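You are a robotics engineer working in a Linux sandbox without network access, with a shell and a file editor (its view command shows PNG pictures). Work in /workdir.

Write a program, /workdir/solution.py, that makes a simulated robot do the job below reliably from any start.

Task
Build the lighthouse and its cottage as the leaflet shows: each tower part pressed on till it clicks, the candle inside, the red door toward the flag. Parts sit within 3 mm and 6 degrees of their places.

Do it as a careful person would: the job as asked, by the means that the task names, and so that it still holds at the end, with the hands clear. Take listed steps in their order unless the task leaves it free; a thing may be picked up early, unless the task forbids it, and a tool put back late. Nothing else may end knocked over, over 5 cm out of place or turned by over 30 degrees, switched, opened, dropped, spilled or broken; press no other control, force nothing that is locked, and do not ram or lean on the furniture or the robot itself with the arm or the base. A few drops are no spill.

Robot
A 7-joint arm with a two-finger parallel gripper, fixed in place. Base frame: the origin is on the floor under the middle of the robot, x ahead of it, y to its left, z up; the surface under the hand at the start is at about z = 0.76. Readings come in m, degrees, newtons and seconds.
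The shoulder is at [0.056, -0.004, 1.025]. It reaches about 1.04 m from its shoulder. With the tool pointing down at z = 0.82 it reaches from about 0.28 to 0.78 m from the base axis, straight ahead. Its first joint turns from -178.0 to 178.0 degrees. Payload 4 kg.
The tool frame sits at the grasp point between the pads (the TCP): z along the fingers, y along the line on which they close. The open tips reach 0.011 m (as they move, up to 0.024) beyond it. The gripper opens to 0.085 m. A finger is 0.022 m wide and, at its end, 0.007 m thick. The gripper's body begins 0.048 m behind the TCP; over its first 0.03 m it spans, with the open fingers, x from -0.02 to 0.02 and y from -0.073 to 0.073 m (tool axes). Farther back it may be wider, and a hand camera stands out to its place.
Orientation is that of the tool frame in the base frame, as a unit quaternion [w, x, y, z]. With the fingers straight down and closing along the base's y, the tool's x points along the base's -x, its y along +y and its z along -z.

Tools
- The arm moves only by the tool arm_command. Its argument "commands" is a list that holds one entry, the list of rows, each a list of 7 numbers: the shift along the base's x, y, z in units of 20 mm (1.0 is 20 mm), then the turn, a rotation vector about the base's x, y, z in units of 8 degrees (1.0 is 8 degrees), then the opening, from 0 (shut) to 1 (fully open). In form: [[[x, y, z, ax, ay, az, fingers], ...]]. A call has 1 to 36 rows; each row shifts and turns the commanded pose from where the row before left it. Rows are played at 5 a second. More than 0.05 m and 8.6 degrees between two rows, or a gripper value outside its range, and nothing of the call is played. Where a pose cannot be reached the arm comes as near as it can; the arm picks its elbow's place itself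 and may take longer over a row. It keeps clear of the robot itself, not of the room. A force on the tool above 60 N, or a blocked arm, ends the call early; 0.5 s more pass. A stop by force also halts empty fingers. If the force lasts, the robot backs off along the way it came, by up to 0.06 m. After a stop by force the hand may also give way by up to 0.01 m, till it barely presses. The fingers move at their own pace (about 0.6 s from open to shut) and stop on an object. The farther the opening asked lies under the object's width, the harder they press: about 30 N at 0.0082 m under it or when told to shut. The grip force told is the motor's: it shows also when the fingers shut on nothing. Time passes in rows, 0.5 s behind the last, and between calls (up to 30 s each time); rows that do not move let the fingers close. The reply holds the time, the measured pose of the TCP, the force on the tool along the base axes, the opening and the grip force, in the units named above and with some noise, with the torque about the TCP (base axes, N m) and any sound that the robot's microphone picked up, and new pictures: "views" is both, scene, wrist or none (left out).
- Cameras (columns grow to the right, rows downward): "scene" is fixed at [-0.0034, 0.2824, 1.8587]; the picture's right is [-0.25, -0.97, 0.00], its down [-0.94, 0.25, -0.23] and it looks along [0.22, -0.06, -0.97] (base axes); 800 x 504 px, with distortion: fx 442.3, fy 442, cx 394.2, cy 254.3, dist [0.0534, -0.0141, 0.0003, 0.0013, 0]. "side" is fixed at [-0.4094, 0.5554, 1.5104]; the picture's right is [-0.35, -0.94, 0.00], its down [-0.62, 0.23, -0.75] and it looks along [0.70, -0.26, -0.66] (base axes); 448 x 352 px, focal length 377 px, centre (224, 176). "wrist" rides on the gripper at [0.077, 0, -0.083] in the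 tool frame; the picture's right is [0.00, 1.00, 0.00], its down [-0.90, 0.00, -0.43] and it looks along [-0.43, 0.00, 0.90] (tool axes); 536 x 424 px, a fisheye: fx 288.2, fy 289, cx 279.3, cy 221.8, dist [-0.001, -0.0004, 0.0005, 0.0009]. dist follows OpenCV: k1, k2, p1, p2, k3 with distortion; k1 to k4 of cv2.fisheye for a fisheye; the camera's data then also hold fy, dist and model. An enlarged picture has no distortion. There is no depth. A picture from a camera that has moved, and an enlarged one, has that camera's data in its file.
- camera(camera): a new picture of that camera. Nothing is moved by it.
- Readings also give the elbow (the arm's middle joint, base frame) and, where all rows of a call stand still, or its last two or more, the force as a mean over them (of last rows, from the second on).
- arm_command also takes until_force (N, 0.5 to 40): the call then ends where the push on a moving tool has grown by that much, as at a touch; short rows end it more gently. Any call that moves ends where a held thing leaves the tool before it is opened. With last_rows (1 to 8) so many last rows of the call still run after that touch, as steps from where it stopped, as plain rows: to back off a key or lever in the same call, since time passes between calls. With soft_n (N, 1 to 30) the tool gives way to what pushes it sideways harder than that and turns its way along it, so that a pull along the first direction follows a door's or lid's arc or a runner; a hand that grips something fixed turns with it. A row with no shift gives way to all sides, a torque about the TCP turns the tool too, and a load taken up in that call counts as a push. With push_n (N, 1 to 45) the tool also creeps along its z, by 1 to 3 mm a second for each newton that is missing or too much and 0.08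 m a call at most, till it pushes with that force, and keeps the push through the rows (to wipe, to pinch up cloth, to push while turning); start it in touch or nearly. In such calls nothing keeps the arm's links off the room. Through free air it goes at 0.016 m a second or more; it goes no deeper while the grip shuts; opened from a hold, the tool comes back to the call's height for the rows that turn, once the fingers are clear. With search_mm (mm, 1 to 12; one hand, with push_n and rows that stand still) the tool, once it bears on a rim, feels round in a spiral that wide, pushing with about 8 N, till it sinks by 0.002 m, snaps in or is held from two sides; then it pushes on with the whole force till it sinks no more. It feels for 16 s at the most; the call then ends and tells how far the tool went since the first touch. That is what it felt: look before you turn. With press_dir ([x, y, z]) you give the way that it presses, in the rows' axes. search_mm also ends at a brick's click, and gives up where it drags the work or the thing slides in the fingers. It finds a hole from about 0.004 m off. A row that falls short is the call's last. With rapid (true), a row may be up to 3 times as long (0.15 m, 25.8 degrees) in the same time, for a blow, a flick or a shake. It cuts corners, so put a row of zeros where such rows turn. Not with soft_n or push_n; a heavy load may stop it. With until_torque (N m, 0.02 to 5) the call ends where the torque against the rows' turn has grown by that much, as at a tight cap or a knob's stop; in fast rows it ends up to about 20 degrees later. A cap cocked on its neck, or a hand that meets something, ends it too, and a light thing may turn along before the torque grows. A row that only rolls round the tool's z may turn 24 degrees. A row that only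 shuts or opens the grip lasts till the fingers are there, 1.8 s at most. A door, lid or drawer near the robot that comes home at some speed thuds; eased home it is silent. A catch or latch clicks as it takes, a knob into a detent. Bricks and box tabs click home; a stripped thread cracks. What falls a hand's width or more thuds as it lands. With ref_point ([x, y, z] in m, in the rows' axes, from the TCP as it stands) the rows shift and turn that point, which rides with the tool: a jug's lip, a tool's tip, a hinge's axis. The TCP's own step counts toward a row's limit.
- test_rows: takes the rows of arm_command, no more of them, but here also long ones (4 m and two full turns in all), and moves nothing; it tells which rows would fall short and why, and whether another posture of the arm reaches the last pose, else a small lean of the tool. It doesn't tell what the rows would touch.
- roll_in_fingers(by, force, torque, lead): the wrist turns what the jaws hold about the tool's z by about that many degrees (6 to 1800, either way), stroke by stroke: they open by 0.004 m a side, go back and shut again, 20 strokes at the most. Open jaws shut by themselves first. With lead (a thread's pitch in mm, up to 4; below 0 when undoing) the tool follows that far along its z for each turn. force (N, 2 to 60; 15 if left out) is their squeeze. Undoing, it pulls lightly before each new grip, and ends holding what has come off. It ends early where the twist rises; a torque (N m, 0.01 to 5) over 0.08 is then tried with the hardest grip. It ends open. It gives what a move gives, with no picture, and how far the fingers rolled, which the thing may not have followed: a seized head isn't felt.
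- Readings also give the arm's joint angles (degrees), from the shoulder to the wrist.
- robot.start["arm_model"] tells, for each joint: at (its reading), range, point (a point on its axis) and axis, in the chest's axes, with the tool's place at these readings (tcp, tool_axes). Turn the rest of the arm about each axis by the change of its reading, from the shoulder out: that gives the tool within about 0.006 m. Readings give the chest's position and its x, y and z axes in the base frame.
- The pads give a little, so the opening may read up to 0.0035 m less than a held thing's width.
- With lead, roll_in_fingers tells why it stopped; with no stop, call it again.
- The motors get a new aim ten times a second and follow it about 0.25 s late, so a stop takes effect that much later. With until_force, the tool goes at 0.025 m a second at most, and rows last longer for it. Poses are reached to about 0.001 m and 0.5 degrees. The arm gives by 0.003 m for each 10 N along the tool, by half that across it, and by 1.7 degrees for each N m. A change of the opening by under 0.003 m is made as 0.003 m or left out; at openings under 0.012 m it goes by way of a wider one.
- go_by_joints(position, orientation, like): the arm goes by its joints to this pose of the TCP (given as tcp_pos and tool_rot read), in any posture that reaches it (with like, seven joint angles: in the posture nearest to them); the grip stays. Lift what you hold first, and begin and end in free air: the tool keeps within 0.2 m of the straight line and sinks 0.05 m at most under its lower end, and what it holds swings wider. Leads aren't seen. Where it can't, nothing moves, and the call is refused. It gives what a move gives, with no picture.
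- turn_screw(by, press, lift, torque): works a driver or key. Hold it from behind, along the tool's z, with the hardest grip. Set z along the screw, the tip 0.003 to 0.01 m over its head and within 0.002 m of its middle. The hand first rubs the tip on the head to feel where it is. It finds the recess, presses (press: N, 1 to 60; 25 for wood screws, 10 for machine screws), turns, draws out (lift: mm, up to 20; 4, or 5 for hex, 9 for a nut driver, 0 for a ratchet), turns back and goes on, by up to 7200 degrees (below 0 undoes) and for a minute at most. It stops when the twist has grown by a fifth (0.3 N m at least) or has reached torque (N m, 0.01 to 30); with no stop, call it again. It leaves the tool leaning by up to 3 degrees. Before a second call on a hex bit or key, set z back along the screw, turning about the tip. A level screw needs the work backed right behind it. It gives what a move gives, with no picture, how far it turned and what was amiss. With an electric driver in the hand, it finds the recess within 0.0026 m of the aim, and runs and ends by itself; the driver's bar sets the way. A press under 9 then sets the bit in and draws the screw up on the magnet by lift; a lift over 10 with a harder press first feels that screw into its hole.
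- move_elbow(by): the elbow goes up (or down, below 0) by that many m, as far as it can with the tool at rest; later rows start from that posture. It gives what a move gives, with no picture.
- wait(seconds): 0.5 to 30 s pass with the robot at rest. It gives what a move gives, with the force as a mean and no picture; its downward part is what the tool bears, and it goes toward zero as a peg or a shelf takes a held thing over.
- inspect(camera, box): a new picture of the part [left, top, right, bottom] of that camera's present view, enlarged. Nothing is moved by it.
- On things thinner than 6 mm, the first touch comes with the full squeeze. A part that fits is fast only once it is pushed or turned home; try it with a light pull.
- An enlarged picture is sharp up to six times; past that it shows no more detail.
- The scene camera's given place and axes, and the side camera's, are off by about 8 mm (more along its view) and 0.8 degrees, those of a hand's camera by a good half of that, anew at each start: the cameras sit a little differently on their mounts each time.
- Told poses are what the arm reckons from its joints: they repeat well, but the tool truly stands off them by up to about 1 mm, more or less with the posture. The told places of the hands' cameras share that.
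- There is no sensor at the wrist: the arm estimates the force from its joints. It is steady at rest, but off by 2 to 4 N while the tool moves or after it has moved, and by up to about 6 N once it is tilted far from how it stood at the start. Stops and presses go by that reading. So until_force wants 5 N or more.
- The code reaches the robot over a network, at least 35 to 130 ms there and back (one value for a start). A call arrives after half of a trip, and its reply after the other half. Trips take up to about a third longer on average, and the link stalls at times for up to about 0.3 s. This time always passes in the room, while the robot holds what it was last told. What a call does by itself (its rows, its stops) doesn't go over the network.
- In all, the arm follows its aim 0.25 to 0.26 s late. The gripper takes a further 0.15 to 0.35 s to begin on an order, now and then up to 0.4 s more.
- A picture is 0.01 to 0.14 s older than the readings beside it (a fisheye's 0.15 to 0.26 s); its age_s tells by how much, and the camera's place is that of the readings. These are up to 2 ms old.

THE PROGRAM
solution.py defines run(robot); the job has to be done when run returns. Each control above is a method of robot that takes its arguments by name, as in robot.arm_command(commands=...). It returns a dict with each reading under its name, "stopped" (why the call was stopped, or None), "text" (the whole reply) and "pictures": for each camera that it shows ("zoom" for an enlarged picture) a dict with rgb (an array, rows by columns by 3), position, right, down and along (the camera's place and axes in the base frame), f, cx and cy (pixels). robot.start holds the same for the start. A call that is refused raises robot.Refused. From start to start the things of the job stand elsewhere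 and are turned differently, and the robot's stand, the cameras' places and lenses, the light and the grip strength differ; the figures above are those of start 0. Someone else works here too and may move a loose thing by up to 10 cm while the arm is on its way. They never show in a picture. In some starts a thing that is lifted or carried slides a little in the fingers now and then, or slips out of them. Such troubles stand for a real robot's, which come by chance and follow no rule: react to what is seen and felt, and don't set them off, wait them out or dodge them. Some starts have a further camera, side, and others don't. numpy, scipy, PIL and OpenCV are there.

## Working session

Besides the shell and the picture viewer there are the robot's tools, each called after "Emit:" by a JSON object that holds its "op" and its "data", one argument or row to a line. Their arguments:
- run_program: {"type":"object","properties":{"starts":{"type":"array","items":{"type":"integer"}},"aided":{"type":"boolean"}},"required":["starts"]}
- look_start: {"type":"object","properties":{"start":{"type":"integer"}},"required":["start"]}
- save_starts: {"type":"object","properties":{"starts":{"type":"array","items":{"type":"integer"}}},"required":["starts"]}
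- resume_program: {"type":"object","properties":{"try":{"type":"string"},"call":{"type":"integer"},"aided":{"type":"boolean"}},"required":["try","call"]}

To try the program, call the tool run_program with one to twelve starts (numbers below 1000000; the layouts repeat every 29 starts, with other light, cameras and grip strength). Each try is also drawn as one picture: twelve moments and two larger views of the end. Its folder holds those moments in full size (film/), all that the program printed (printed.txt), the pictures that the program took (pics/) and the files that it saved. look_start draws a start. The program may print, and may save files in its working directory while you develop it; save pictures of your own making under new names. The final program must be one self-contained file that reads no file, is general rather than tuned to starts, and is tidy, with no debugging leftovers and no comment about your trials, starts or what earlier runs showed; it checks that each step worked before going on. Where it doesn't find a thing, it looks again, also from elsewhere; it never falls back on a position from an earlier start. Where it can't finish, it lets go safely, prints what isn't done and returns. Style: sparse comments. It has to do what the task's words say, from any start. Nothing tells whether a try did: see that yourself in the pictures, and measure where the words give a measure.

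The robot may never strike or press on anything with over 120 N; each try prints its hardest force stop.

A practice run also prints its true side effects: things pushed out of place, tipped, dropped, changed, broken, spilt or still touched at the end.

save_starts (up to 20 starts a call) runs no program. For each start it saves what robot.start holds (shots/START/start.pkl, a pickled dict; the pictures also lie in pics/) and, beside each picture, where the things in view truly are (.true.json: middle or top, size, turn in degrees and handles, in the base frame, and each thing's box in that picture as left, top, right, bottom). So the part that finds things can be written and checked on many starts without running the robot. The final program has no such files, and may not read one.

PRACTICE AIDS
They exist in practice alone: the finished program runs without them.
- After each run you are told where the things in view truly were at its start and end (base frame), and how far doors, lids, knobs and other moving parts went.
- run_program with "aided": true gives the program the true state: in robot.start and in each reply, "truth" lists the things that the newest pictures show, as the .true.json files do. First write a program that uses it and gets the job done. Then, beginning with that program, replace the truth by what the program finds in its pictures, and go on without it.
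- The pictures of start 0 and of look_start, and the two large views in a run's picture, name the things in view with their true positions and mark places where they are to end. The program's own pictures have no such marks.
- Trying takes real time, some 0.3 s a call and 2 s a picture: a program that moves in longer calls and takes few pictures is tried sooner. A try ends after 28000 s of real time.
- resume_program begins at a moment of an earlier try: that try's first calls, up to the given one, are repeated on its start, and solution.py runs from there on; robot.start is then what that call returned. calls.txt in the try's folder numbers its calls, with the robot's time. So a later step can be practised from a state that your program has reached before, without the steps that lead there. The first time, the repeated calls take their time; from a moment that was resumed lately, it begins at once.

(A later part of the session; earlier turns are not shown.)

Emit:
{"op": "run_program", "data": {
  "starts": [6003,6004,6005,6006,6007,6011,6012,6013,6017,6018,6019,6027]
}}

```text
start 6003: the program ran to its end; ended at 959 s after 640 calls; force stops 0; side effects: none; picture: runs/067_start6003/film.png
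truly, at the start (base frame, m): rocky island middle [0.407, 0.308, 0.78], turned -50.0 degrees; battery candle middle [0.672, 0.184, 0.785], turned 149.0 degrees; white cottage middle [0.725, 0.123, 0.787], turned 138.0 degrees; blue cottage roof middle [0.629, -0.065, 0.782], turned 73.0 degrees; yellow flag pole middle [0.625, 0.124, 0.773], turned -46.0 degrees; large white storey middle [0.283, 0.545, 0.788], turned -46.0 degrees; large red storey middle [0.043, 0.581, 0.788], turned 36.0 degrees; small white storey middle [0.118, 0.691, 0.786], turned 85.0 degrees; small red storey middle [0.144, 0.446, 0.788], turned 69.0 degrees; blue gallery middle [0.188, 0.557, 0.781], turned -46.0 degrees; clear lantern middle [0.584, 0.168, 0.788], turned -144.0 degrees; red dome middle [0.571, 0.047, 0.788], turned 141.0 degrees; cottage board middle [0.635, 0.092, 0.775], turned -45.0 degrees
truly, at the end (base frame, m): rocky island middle [0.407, 0.308, 0.78], turned -50.0 degrees; battery candle middle [0.385, 0.353, 0.957], turned 174.0 degrees; white cottage middle [0.444, 0.274, 0.808], turned -50.0 degrees; blue cottage roof middle [0.444, 0.274, 0.833], turned 130.0 degrees; yellow flag pole middle [0.39, 0.25, 0.822], turned -50.0 degrees; large white storey middle [0.385, 0.352, 0.814], turned -50.0 degrees; large red storey middle [0.385, 0.352, 0.846], turned -14.0 degrees; small white storey middle [0.385, 0.352, 0.878], turned 41.0 degrees; small red storey middle [0.385, 0.352, 0.91], turned 34.0 degrees; blue gallery middle [0.385, 0.352, 0.935], turned -80.0 degrees; clear lantern middle [0.385, 0.352, 0.96], turned -119.0 degrees; red dome middle [0.385, 0.352, 0.99], turned -179.0 degrees; cottage board middle [0.635, 0.092, 0.775], turned -45.0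 degrees; lighthouse leaflet middle [0.594, 0.495, 0.893], turned -45.0 degrees; tower board middle [0.188, 0.557, 0.764], turned -46.0 degrees
11 of 11 parts are in place and 7 joints have clicked.

start 6004: the program ran to its end; ended at 905 s after 581 calls; force stops 0; side effects: none; picture: runs/067_start6004/film.png
truly, at the start (base frame, m): rocky island middle [0.479, 0.396, 0.78], turned -37.0 degrees; battery candle middle [0.66, 0.108, 0.785], turned 155.0 degrees; white cottage middle [0.689, 0.198, 0.787], turned -149.0 degrees; blue cottage roof middle [0.724, 0.036, 0.782], turned 50.0 degrees; yellow flag pole middle [0.791, 0.105, 0.77], turned 72.0 degrees; large white storey middle [0.351, 0.623, 0.788], turned -43.0 degrees; large red storey middle [0.198, 0.643, 0.788], turned 170.0 degrees; small white storey middle [0.161, 0.722, 0.788], turned -149.0 degrees; small red storey middle [0.298, 0.467, 0.787], turned -80.0 degrees; blue gallery middle [0.175, 0.529, 0.779], turned -133.0 degrees; clear lantern middle [0.717, 0.287, 0.788], turned 13.0 degrees; red dome middle [0.587, 0.12, 0.788], turned -135.0 degrees
truly, at the end (base frame, m): rocky island middle [0.479, 0.396, 0.78], turned -37.0 degrees; battery candle middle [0.447, 0.435, 0.957], turned 178.0 degrees; white cottage middle [0.521, 0.372, 0.808], turned -37.0 degrees; blue cottage roof middle [0.521, 0.372, 0.833], turned 143.0 degrees; yellow flag pole middle [0.475, 0.337, 0.822], turned -36.0 degrees; large white storey middle [0.448, 0.435, 0.813], turned -38.0 degrees; large red storey middle [0.448, 0.435, 0.846], turned 133.0 degrees; small white storey middle [0.448, 0.435, 0.878], turned 143.0 degrees; small red storey middle [0.448, 0.435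, 0.91], turned -175.0 degrees; blue gallery middle [0.448, 0.435, 0.935], turned -144.0 degrees; clear lantern middle [0.448, 0.435, 0.959], turned 34.0 degrees; red dome middle [0.448, 0.435, 0.99], turned -114.0 degrees; cottage board middle [0.691, 0.175, 0.775], turned -45.0 degrees; lighthouse leaflet middle [0.664, 0.566, 0.893], turned -45.0 degrees; tower board middle [0.255, 0.631, 0.764], turned -43.0 degrees
11 of 11 parts are in place and 7 joints have clicked.

start 6005: the program ran to its end; ended at 926 s after 615 calls; force stops 0; side effects: none; picture: runs/067_start6005/film.png
truly, at the start (base frame, m): rocky island middle [0.373, 0.472, 0.78], turned -45.0 degrees; battery candle middle [0.425, 0.252, 0.785], turned -173.0 degrees; white cottage middle [0.556, 0.271, 0.787], turned 146.0 degrees; blue cottage roof middle [0.64, 0.078, 0.779], turned 42.0 degrees; yellow flag pole middle [0.663, 0.16, 0.773], turned -138.0 degrees; large white storey middle [0.229, 0.631, 0.788], turned -50.0 degrees; large red storey middle [0.167, 0.532, 0.788], turned -135.0 degrees; small white storey middle [0.101, 0.723, 0.788], turned -102.0 degrees; small red storey middle [0.095, 0.591, 0.788], turned -149.0 degrees; blue gallery middle [0.135, 0.65, 0.781], turned -50.0 degrees; clear lantern middle [0.562, 0.372, 0.788], turned -72.0 degrees; red dome middle [0.666, 0.236, 0.788], turned -53.0 degrees; tower board middle [0.135, 0.65, 0.764], turned -50.0 degrees
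truly, at the end (base frame, m): rocky island middle [0.373, 0.472, 0.78], turned -45.0 degrees; battery candle middle [0.348, 0.514, 0.957], turned -142.0 degrees; white cottage middle [0.412, 0.442, 0.808], turned -45.0 degrees; blue cottage roof middle [0.412, 0.442, 0.833], turned 135.0 degrees; yellow flag pole middle [0.361, 0.414, 0.822], turned -45.0 degrees; large white storey middle [0.348, 0.515, 0.813], turned -45.0 degrees; large red storey middle [0.348, 0.515, 0.846], turned -150.0 degrees; small white storey middle [0.348, 0.515, 0.878], turned -135.0 degrees; small red storey middle [0.348, 0.515, 0.91], turned -164.0 degrees; blue gallery middle [0.348, 0.515, 0.935], turned -63.0 degrees; clear lantern middle [0.348, 0.515, 0.959], turned -25.0 degrees; red dome middle [0.348, 0.515, 0.99], turned 36.0 degrees; lighthouse leaflet middle [0.558, 0.601, 0.893], turned -45.0 degrees; cottage board middle [0.578, 0.221, 0.775], turned -47.0 degrees; tower board middle [0.135, 0.65, 0.764], turned -50.0 degrees
11 of 11 parts are in place and 7 joints have clicked.

start 6006: the program ran to its end; ended at 872 s after 560 calls; force stops 0; side effects: none; picture: runs/067_start6006/film.png
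truly, at the start (base frame, m): rocky island middle [0.484, 0.365, 0.78], turned 48.0 degrees; battery candle middle [0.721, 0.292, 0.785], turned -4.0 degrees; white cottage middle [0.75, 0.169, 0.787], turned -10.0 degrees; blue cottage roof middle [0.716, 0.009, 0.782], turned 163.0 degrees; yellow flag pole middle [0.84, 0.026, 0.764], turned 174.0 degrees; large white storey middle [0.34, 0.561, 0.788], turned -102.0 degrees; large red storey middle [0.185, 0.524, 0.788], turned -112.0 degrees; small white storey middle [0.365, 0.46, 0.786], turned -131.0 degrees; small red storey middle [0.113, 0.57, 0.786], turned 151.0 degrees; blue gallery middle [0.266, 0.643, 0.781], turned -13.0 degrees; clear lantern middle [0.534, 0.147, 0.784], turned -12.0 degrees; red dome middle [0.662, 0.247, 0.788], turned 56.0 degrees; cottage board middle [0.726, 0.139, 0.775], turned -45.0 degrees
truly, at the end (base frame, m): rocky island middle [0.484, 0.365, 0.78], turned 48.0 degrees; battery candle middle [0.444, 0.337, 0.957], turned 14.0 degrees; white cottage middle [0.512, 0.405, 0.808], turned 48.0 degrees; blue cottage roof middle [0.512, 0.405, 0.833], turned 48.0 degrees; yellow flag pole middle [0.544, 0.356, 0.822], turned 46.0 degrees; large white storey middle [0.443, 0.337, 0.813], turned -131.0 degrees; large red storey middle [0.443, 0.337, 0.846], turned -153.0 degrees; small white storey middle [0.443, 0.337, 0.878], turned 138.0 degrees; small red storey middle [0.443, 0.337, 0.91], turned 125.0 degrees; blue gallery middle [0.443, 0.337, 0.935], turned -50.0 degrees; clear lantern middle [0.443, 0.337, 0.959], turned 7.0 degrees; red dome middle [0.443, 0.337, 0.99], turned 75.0 degrees; lighthouse leaflet middle [0.7, 0.53, 0.893], turned -45.0 degrees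; cottage board middle [0.726, 0.139, 0.775], turned -45.0 degrees; tower board middle [0.285, 0.594, 0.764], turned -41.0 degrees
11 of 11 parts are in place and 7 joints have clicked.

start 6007: the program ran to its end; ended at 879 s after 567 calls; force stops 0; side effects: none; picture: runs/067_start6007/film.png
truly, at the start (base frame, m): rocky island middle [0.468, 0.393, 0.78], turned -23.0 degrees; battery candle middle [0.647, 0.203, 0.785], turned 131.0 degrees; white cottage middle [0.774, 0.145, 0.787], turned 75.0 degrees; blue cottage roof middle [0.693, 0.043, 0.782], turned -88.0 degrees; yellow flag pole middle [0.615, 0.17, 0.773], turned -149.0 degrees; large white storey middle [0.328, 0.567, 0.788], turned 77.0 degrees; large red storey middle [0.074, 0.64, 0.786], turned 87.0 degrees; small white storey middle [0.207, 0.751, 0.788], turned -131.0 degrees; small red storey middle [0.242, 0.464, 0.788], turned 7.0 degrees; blue gallery middle [0.246, 0.626, 0.781], turned -47.0 degrees; clear lantern middle [0.7, 0.24, 0.788], turned 52.0 degrees; red dome middle [0.607, 0.074, 0.786], turned -143.0 degrees; tower board middle [0.246, 0.626, 0.764], turned -47.0 degrees
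truly, at the end (base frame, m): rocky island middle [0.469, 0.393, 0.78], turned -23.0 degrees; battery candle middle [0.429, 0.422, 0.957], turned 154.0 degrees; white cottage middle [0.516, 0.38, 0.808], turned -23.0 degrees; blue cottage roof middle [0.516, 0.38, 0.833], turned -23.0 degrees; yellow flag pole middle [0.479, 0.334, 0.822], turned -22.0 degrees; large white storey middle [0.429, 0.423, 0.814], turned 68.0 degrees; large red storey middle [0.429, 0.423, 0.846], turned 112.0 degrees; small white storey middle [0.429, 0.423, 0.878], turned 157.0 degrees; small red storey middle [0.429, 0.423, 0.91], turned -16.0 degrees; blue gallery middle [0.429, 0.423, 0.935], turned -85.0 degrees; clear lantern middle [0.429, 0.423, 0.96], turned 82.0 degrees; red dome middle [0.429, 0.423, 0.99], turned -167.0 degrees; lighthouse leaflet middle [0.664, 0.565, 0.893], turned -45.0 degrees; cottage board middle [0.707, 0.156, 0.775], turned -49.0 degrees; tower board middle [0.246, 0.626, 0.764], turned -47.0 degrees
11 of 11 parts are in place and 7 joints have clicked.

start 6011: the program ran to its end; ended at 971 s after 625 calls; force stops 0; side effects: none; picture: runs/067_start6011/film.png
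truly, at the start (base frame, m): rocky island middle [0.369, 0.513, 0.78], turned -47.0 degrees; battery candle middle [0.613, 0.242, 0.785], turned -54.0 degrees; white cottage middle [0.553, 0.432, 0.787], turned -65.0 degrees; blue cottage roof middle [0.643, 0.165, 0.781], turned -104.0 degrees; yellow flag pole middle [0.629, 0.362, 0.77], turned 92.0 degrees; large white storey middle [0.26, 0.709, 0.788], turned -43.0 degrees; large red storey middle [0.016, 0.717, 0.788], turned -66.0 degrees; small white storey middle [0.161, 0.783, 0.788], turned 101.0 degrees; small red storey middle [0.208, 0.612, 0.788], turned 124.0 degrees; blue gallery middle [0.116, 0.656, 0.781], turned 122.0 degrees; clear lantern middle [0.533, 0.314, 0.788], turned 36.0 degrees; red dome middle [0.502, 0.206, 0.788], turned 1.0 degrees
truly, at the end (base frame, m): rocky island middle [0.37, 0.512, 0.78], turned -48.0 degrees; battery candle middle [0.346, 0.556, 0.957], turned -12.0 degrees; white cottage middle [0.407, 0.48, 0.808], turned -48.0 degrees; blue cottage roof middle [0.407, 0.48, 0.833], turned -48.0 degrees; yellow flag pole middle [0.355, 0.454, 0.822], turned -48.0 degrees; large white storey middle [0.346, 0.555, 0.814], turned -47.0 degrees; large red storey middle [0.346, 0.555, 0.846], turned -99.0 degrees; small white storey middle [0.346, 0.555, 0.878], turned 42.0 degrees; small red storey middle [0.346, 0.555, 0.91], turned 107.0 degrees; blue gallery middle [0.346, 0.555, 0.935], turned 106.0 degrees; clear lantern middle [0.346, 0.555, 0.96], turned 63.0 degrees; red dome middle [0.346, 0.555, 0.99], turned 44.0 degrees; cottage board middle [0.561, 0.283, 0.775], turned -49.0 degrees; lighthouse leaflet middle [0.558, 0.672, 0.893], turned -45.0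 degrees; tower board middle [0.164, 0.715, 0.764], turned -43.0 degrees
11 of 11 parts are in place and 7 joints have clicked.

start 6012: the program ran to its end; ended at 878 s after 584 calls; force stops 0; side effects: none; picture: runs/067_start6012/film.png
truly, at the start (base frame, m): rocky island middle [0.505, 0.349, 0.78], turned 140.0 degrees; battery candle middle [0.606, 0.103, 0.785], turned -120.0 degrees; white cottage middle [0.769, 0.139, 0.787], turned 78.0 degrees; blue cottage roof middle [0.788, 0.013, 0.782], turned 170.0 degrees; yellow flag pole middle [0.891, 0.105, 0.764], turned 119.0 degrees; large white storey middle [0.414, 0.517, 0.787], turned -70.0 degrees; large red storey middle [0.128, 0.614, 0.788], turned 63.0 degrees; small white storey middle [0.233, 0.673, 0.788], turned -92.0 degrees; small red storey middle [0.163, 0.545, 0.788], turned -127.0 degrees; blue gallery middle [0.309, 0.579, 0.781], turned -170.0 degrees; clear lantern middle [0.72, 0.252, 0.788], turned -127.0 degrees; red dome middle [0.673, 0.094, 0.788], turned -45.0 degrees
truly, at the end (base frame, m): rocky island middle [0.505, 0.349, 0.78], turned 140.0 degrees; battery candle middle [0.534, 0.309, 0.957], turned -99.0 degrees; white cottage middle [0.464, 0.376, 0.808], turned 140.0 degrees; blue cottage roof middle [0.464, 0.376, 0.833], turned 140.0 degrees; yellow flag pole middle [0.512, 0.408, 0.822], turned 140.0 degrees; large white storey middle [0.534, 0.309, 0.814], turned -130.0 degrees; large red storey middle [0.534, 0.309, 0.846], turned 24.0 degrees; small white storey middle [0.534, 0.309, 0.878], turned -131.0 degrees; small red storey middle [0.534, 0.309, 0.91], turned -167.0 degrees; blue gallery middle [0.534, 0.309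, 0.935], turned 165.0 degrees; clear lantern middle [0.534, 0.309, 0.96], turned -104.0 degrees; red dome middle [0.534, 0.309, 0.99], turned -25.0 degrees; lighthouse leaflet middle [0.7, 0.53, 0.893], turned -45.0 degrees; tower board middle [0.28, 0.585, 0.764], turned -45.0 degrees; cottage board middle [0.726, 0.14, 0.775], turned -45.0 degrees
11 of 11 parts are in place and 7 joints have clicked.

start 6013: the program ran to its end; ended at 959 s after 633 calls; force stops 0; side effects: none; picture: runs/067_start6013/film.png
truly, at the start (base frame, m): rocky island middle [0.526, 0.442, 0.78], turned -43.0 degrees; battery candle middle [0.74, 0.036, 0.785], turned 54.0 degrees; white cottage middle [0.781, 0.302, 0.787], turned 88.0 degrees; blue cottage roof middle [0.708, 0.21, 0.782], turned 87.0 degrees; yellow flag pole middle [0.86, 0.128, 0.766], turned -82.0 degrees; large white storey middle [0.382, 0.605, 0.788], turned 119.0 degrees; large red storey middle [0.347, 0.527, 0.785], turned -38.0 degrees; small white storey middle [0.227, 0.792, 0.788], turned 158.0 degrees; small red storey middle [0.292, 0.579, 0.788], turned -46.0 degrees; blue gallery middle [0.193, 0.639, 0.781], turned 160.0 degrees; clear lantern middle [0.644, 0.274, 0.788], turned 95.0 degrees; red dome middle [0.634, 0.116, 0.785], turned 6.0 degrees; cottage board middle [0.726, 0.21, 0.775], turned -45.0 degrees
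truly, at the end (base frame, m): rocky island middle [0.526, 0.442, 0.78], turned -43.0 degrees; battery candle middle [0.5, 0.484, 0.957], turned 101.0 degrees; white cottage middle [0.566, 0.413, 0.808], turned -43.0 degrees; blue cottage roof middle [0.566, 0.412, 0.833], turned 137.0 degrees; yellow flag pole middle [0.515, 0.383, 0.822], turned -45.0 degrees; large white storey middle [0.499, 0.484, 0.813], turned 137.0 degrees; large red storey middle [0.499, 0.484, 0.846], turned -125.0 degrees; small white storey middle [0.499, 0.484, 0.878], turned 136.0 degrees; small red storey middle [0.499, 0.484, 0.91], turned -59.0 degrees; blue gallery middle [0.499, 0.484, 0.935], turned 131.0 degrees; clear lantern middle [0.499, 0.484, 0.959], turned 112.0 degrees; red dome middle [0.499, 0.484, 0.99], turned -80.0 degrees; lighthouse leaflet middle [0.7, 0.601, 0.893], turned -45.0 degrees; cottage board middle [0.726, 0.21, 0.775], turned -45.0 degrees; tower board middle [0.282, 0.674, 0.764], turned -46.0 degrees
11 of 11 parts are in place and 7 joints have clicked.

start 6017: the program ran to its end; ended at 939 s after 610 calls; force stops 0; side effects: none; picture: runs/067_start6017/film.png
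truly, at the start (base frame, m): rocky island middle [0.321, 0.409, 0.78], turned 122.0 degrees; battery candle middle [0.429, 0.259, 0.78], turned 51.0 degrees; white cottage middle [0.669, 0.262, 0.787], turned -67.0 degrees; blue cottage roof middle [0.61, 0.056, 0.782], turned -36.0 degrees; yellow flag pole middle [0.699, 0.192, 0.773], turned -82.0 degrees; large white storey middle [0.222, 0.62, 0.788], turned -53.0 degrees; large red storey middle [0.026, 0.612, 0.788], turned -1.0 degrees; small white storey middle [0.128, 0.751, 0.788], turned -45.0 degrees; small red storey middle [0.093, 0.52, 0.787], turned -1.0 degrees; blue gallery middle [0.139, 0.656, 0.781], turned -45.0 degrees; clear lantern middle [0.466, 0.201, 0.788], turned -21.0 degrees; red dome middle [0.536, 0.164, 0.788], turned -147.0 degrees; lighthouse leaflet middle [0.558, 0.601, 0.893], turned -45.0 degrees; cottage board middle [0.59, 0.194, 0.775], turned -52.0 degrees
truly, at the end (base frame, m): rocky island middle [0.321, 0.41, 0.78], turned 122.0 degrees; battery candle middle [0.336, 0.363, 0.957], turned 141.0 degrees; white cottage middle [0.291, 0.448, 0.808], turned 122.0 degrees; blue cottage roof middle [0.291, 0.448, 0.833], turned -58.0 degrees; yellow flag pole middle [0.347, 0.464, 0.822], turned 120.0 degrees; large white storey middle [0.337, 0.362, 0.814], turned -59.0 degrees; large red storey middle [0.337, 0.362, 0.846], turned -44.0 degrees; small white storey middle [0.337, 0.362, 0.878], turned -59.0 degrees; small red storey middle [0.337, 0.362, 0.91], turned -8.0 degrees; blue gallery middle [0.337, 0.362, 0.935], turned -73.0 degrees; clear lantern middle [0.337, 0.362, 0.96], turned -4.0 degrees; red dome middle [0.337, 0.362, 0.99], turned -117.0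 degrees; lighthouse leaflet middle [0.558, 0.601, 0.893], turned -45.0 degrees; tower board middle [0.139, 0.656, 0.764], turned -45.0 degrees; cottage board middle [0.59, 0.194, 0.775], turned -52.0 degrees; striped menu card middle [0.274, 0.848, 0.802], turned -10.0 degrees
11 of 11 parts are in place and 7 joints have clicked.

start 6018: the program ran to its end; ended at 970 s after 613 calls; force stops 0; side effects: none; picture: runs/067_start6018/film.png
truly, at the start (base frame, m): rocky island middle [0.463, 0.439, 0.78], turned -38.0 degrees; battery candle middle [0.667, 0.254, 0.785], turned 140.0 degrees; white cottage middle [0.719, 0.09, 0.787], turned -37.0 degrees; blue cottage roof middle [0.758, 0.15, 0.782], turned 117.0 degrees; yellow flag pole middle [0.785, 0.232, 0.773], turned -22.0 degrees; large white storey middle [0.366, 0.617, 0.788], turned -101.0 degrees; large red storey middle [0.132, 0.714, 0.788], turned 77.0 degrees; small white storey middle [0.191, 0.577, 0.786], turned -87.0 degrees; small red storey middle [0.257, 0.523, 0.786], turned -111.0 degrees; blue gallery middle [0.259, 0.662, 0.781], turned -79.0 degrees; clear lantern middle [0.624, 0.296, 0.788], turned -150.0 degrees; red dome middle [0.631, 0.149, 0.788], turned -8.0 degrees
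truly, at the end (base frame, m): rocky island middle [0.464, 0.439, 0.78], turned -38.0 degrees; battery candle middle [0.433, 0.478, 0.957], turned 170.0 degrees; white cottage middle [0.506, 0.413, 0.808], turned -38.0 degrees; blue cottage roof middle [0.506, 0.414, 0.833], turned 142.0 degrees; yellow flag pole middle [0.458, 0.379, 0.822], turned -38.0 degrees; large white storey middle [0.433, 0.478, 0.813], turned -129.0 degrees; large red storey middle [0.433, 0.478, 0.845], turned 54.0 degrees; small white storey middle [0.433, 0.478, 0.877], turned -127.0 degrees; small red storey middle [0.433, 0.478, 0.91], turned -105.0 degrees; blue gallery middle [0.433, 0.478, 0.935], turned -103.0 degrees; clear lantern middle [0.433, 0.478, 0.959], turned -128.0 degrees; red dome middle [0.433, 0.478, 0.989], turned 29.0 degrees; cottage board middle [0.687, 0.231, 0.775], turned -46.0 degrees; lighthouse leaflet middle [0.664, 0.636, 0.893], turned -45.0 degrees; tower board middle [0.26, 0.694, 0.764], turned -42.0 degrees
11 of 11 parts are in place and 7 joints have clicked.

start 6019: the program ran to its end; ended at 936 s after 622 calls; force stops 0; side effects: none; picture: runs/067_start6019/film.png
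truly, at the start (base frame, m): rocky island middle [0.367, 0.469, 0.78], turned -49.0 degrees; battery candle middle [0.614, 0.246, 0.785], turned 17.0 degrees; white cottage middle [0.502, 0.225, 0.787], turned -140.0 degrees; blue cottage roof middle [0.484, 0.315, 0.78], turned 35.0 degrees; yellow flag pole middle [0.787, 0.231, 0.764], turned 134.0 degrees; large white storey middle [0.271, 0.658, 0.788], turned -50.0 degrees; large red storey middle [0.012, 0.705, 0.785], turned -68.0 degrees; small white storey middle [0.098, 0.603, 0.786], turned -155.0 degrees; small red storey middle [0.212, 0.59, 0.788], turned 96.0 degrees; blue gallery middle [0.185, 0.7, 0.781], turned -46.0 degrees; clear lantern middle [0.7, 0.123, 0.786], turned 145.0 degrees; red dome middle [0.59, 0.177, 0.788], turned -73.0 degrees; cottage board middle [0.62, 0.246, 0.775], turned -45.0 degrees
truly, at the end (base frame, m): rocky island middle [0.367, 0.469, 0.78], turned -49.0 degrees; battery candle middle [0.345, 0.514, 0.957], turned 58.0 degrees; white cottage middle [0.404, 0.436, 0.808], turned -49.0 degrees; blue cottage roof middle [0.404, 0.437, 0.833], turned 131.0 degrees; yellow flag pole middle [0.351, 0.412, 0.822], turned -49.0 degrees; large white storey middle [0.345, 0.514, 0.814], turned -48.0 degrees; large red storey middle [0.345, 0.514, 0.846], turned -39.0 degrees; small white storey middle [0.345, 0.514, 0.878], turned -136.0 degrees; small red storey middle [0.345, 0.514, 0.91], turned 77.0 degrees; blue gallery middle [0.345, 0.514, 0.935], turned -65.0 degrees; clear lantern middle [0.345, 0.514, 0.959], turned -112.0 degrees; red dome middle [0.345, 0.514, 0.989], turned -31.0 degrees; cottage board middle [0.62, 0.246, 0.775], turned -45.0 degrees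; lighthouse leaflet middle [0.594, 0.636, 0.893], turned -45.0 degrees; tower board middle [0.185, 0.7, 0.764], turned -46.0 degrees
11 of 11 parts are in place and 7 joints have clicked.

start 6027: the program ran to its end; ended at 912 s after 605 calls; force stops 0; side effects: none; picture: runs/067_start6027/film.png
truly, at the start (base frame, m): rocky island middle [0.417, 0.436, 0.78], turned -126.0 degrees; battery candle middle [0.573, 0.115, 0.785], turned -41.0 degrees; white cottage middle [0.624, 0.257, 0.787], turned 3.0 degrees; blue cottage roof middle [0.645, 0.105, 0.782], turned 60.0 degrees; yellow flag pole middle [0.799, 0.201, 0.776], turned -174.0 degrees; large white storey middle [0.281, 0.658, 0.788], turned -45.0 degrees; large red storey middle [0.067, 0.693, 0.788], turned -82.0 degrees; small white storey middle [0.128, 0.786, 0.788], turned 40.0 degrees; small red storey middle [0.211, 0.526, 0.788], turned -22.0 degrees; blue gallery middle [0.154, 0.624, 0.781], turned -113.0 degrees; clear lantern middle [0.542, 0.324, 0.788], turned -1.0 degrees; red dome middle [0.543, 0.2, 0.788], turned 150.0 degrees; cottage board middle [0.616, 0.239, 0.775], turned -46.0 degrees
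truly, at the end (base frame, m): rocky island middle [0.417, 0.436, 0.78], turned -126.0 degrees; battery candle middle [0.456, 0.469, 0.957], turned -16.0 degrees; white cottage middle [0.394, 0.394, 0.808], turned -126.0 degrees; blue cottage roof middle [0.394, 0.394, 0.833], turned 54.0 degrees; yellow flag pole middle [0.358, 0.439, 0.822], turned -127.0 degrees; large white storey middle [0.455, 0.468, 0.814], turned -35.0 degrees; large red storey middle [0.455, 0.468, 0.846], turned -132.0 degrees; small white storey middle [0.455, 0.468, 0.878], turned -35.0 degrees; small red storey middle [0.455, 0.468, 0.91], turned -58.0 degrees; blue gallery middle [0.455, 0.468, 0.935], turned -128.0 degrees; clear lantern middle [0.455, 0.468, 0.96], turned 5.0 degrees; red dome middle [0.455, 0.468, 0.99], turned 174.0 degrees; cottage board middle [0.616, 0.239, 0.775], turned -46.0 degrees; lighthouse leaflet middle [0.594, 0.636, 0.893], turned -45.0 degrees; tower board middle [0.185, 0.669, 0.764], turned -45.0 degrees
11 of 11 parts are in place and 7 joints have clicked.
```

View /workdir/runs/067_start6019/film.png

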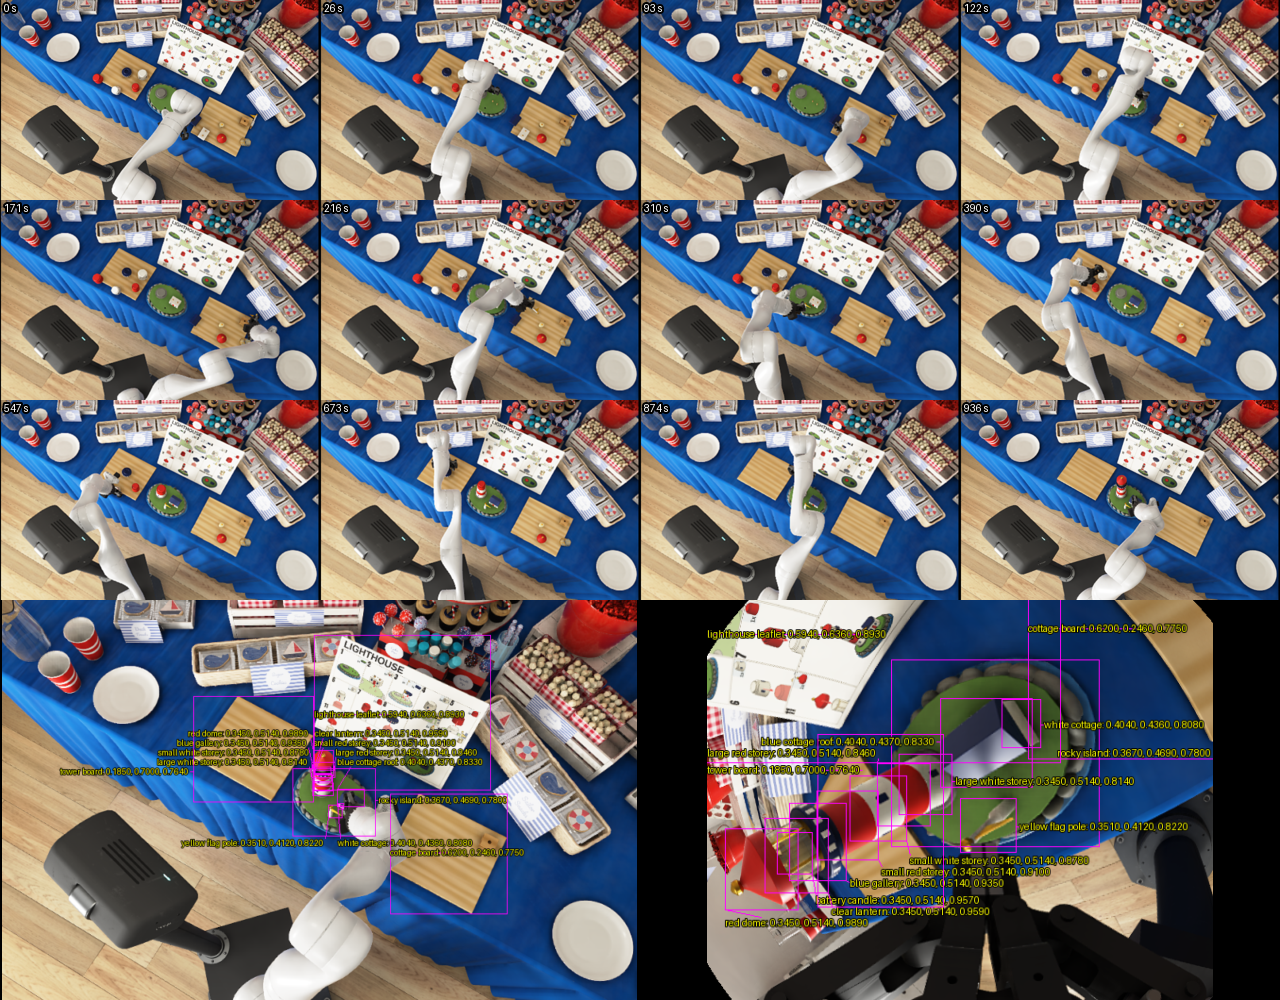

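```bash
cd /workdir && cmp solution.py solution_v067.py && cmp solution.py runs/067_start6019/solution.py; cat runs/067_*/printed.txt | sort | uniq -c; grep -n "#" solution.py | grep -v "^[0-9]*:# ----"; grep -n "open(\|pickle\|truth" solution.py
```

```text
     12 11 of 11 parts are in place and 7 joints have clicked.
473:# log(red / green), log(blue / green) and how far a shade may stray from them
721:JOINT_STIFFNESS = np.array([1150, 1150, 1150, 1150, 575, 575, 575])  # N m / rad
1553:# where the camera stands: distance, lean away from the robot, lean to its left, roll
1746:        # a part whose ends look alike is upright, unless the hand is known to have left it otherwise
1872:            # the fingers press on something with their backs and would take it along
2074:                # it may have landed on its top, and only its foot clicks
2123:        # the parts that sit loosely are checked again once the hand has worked beside them
```

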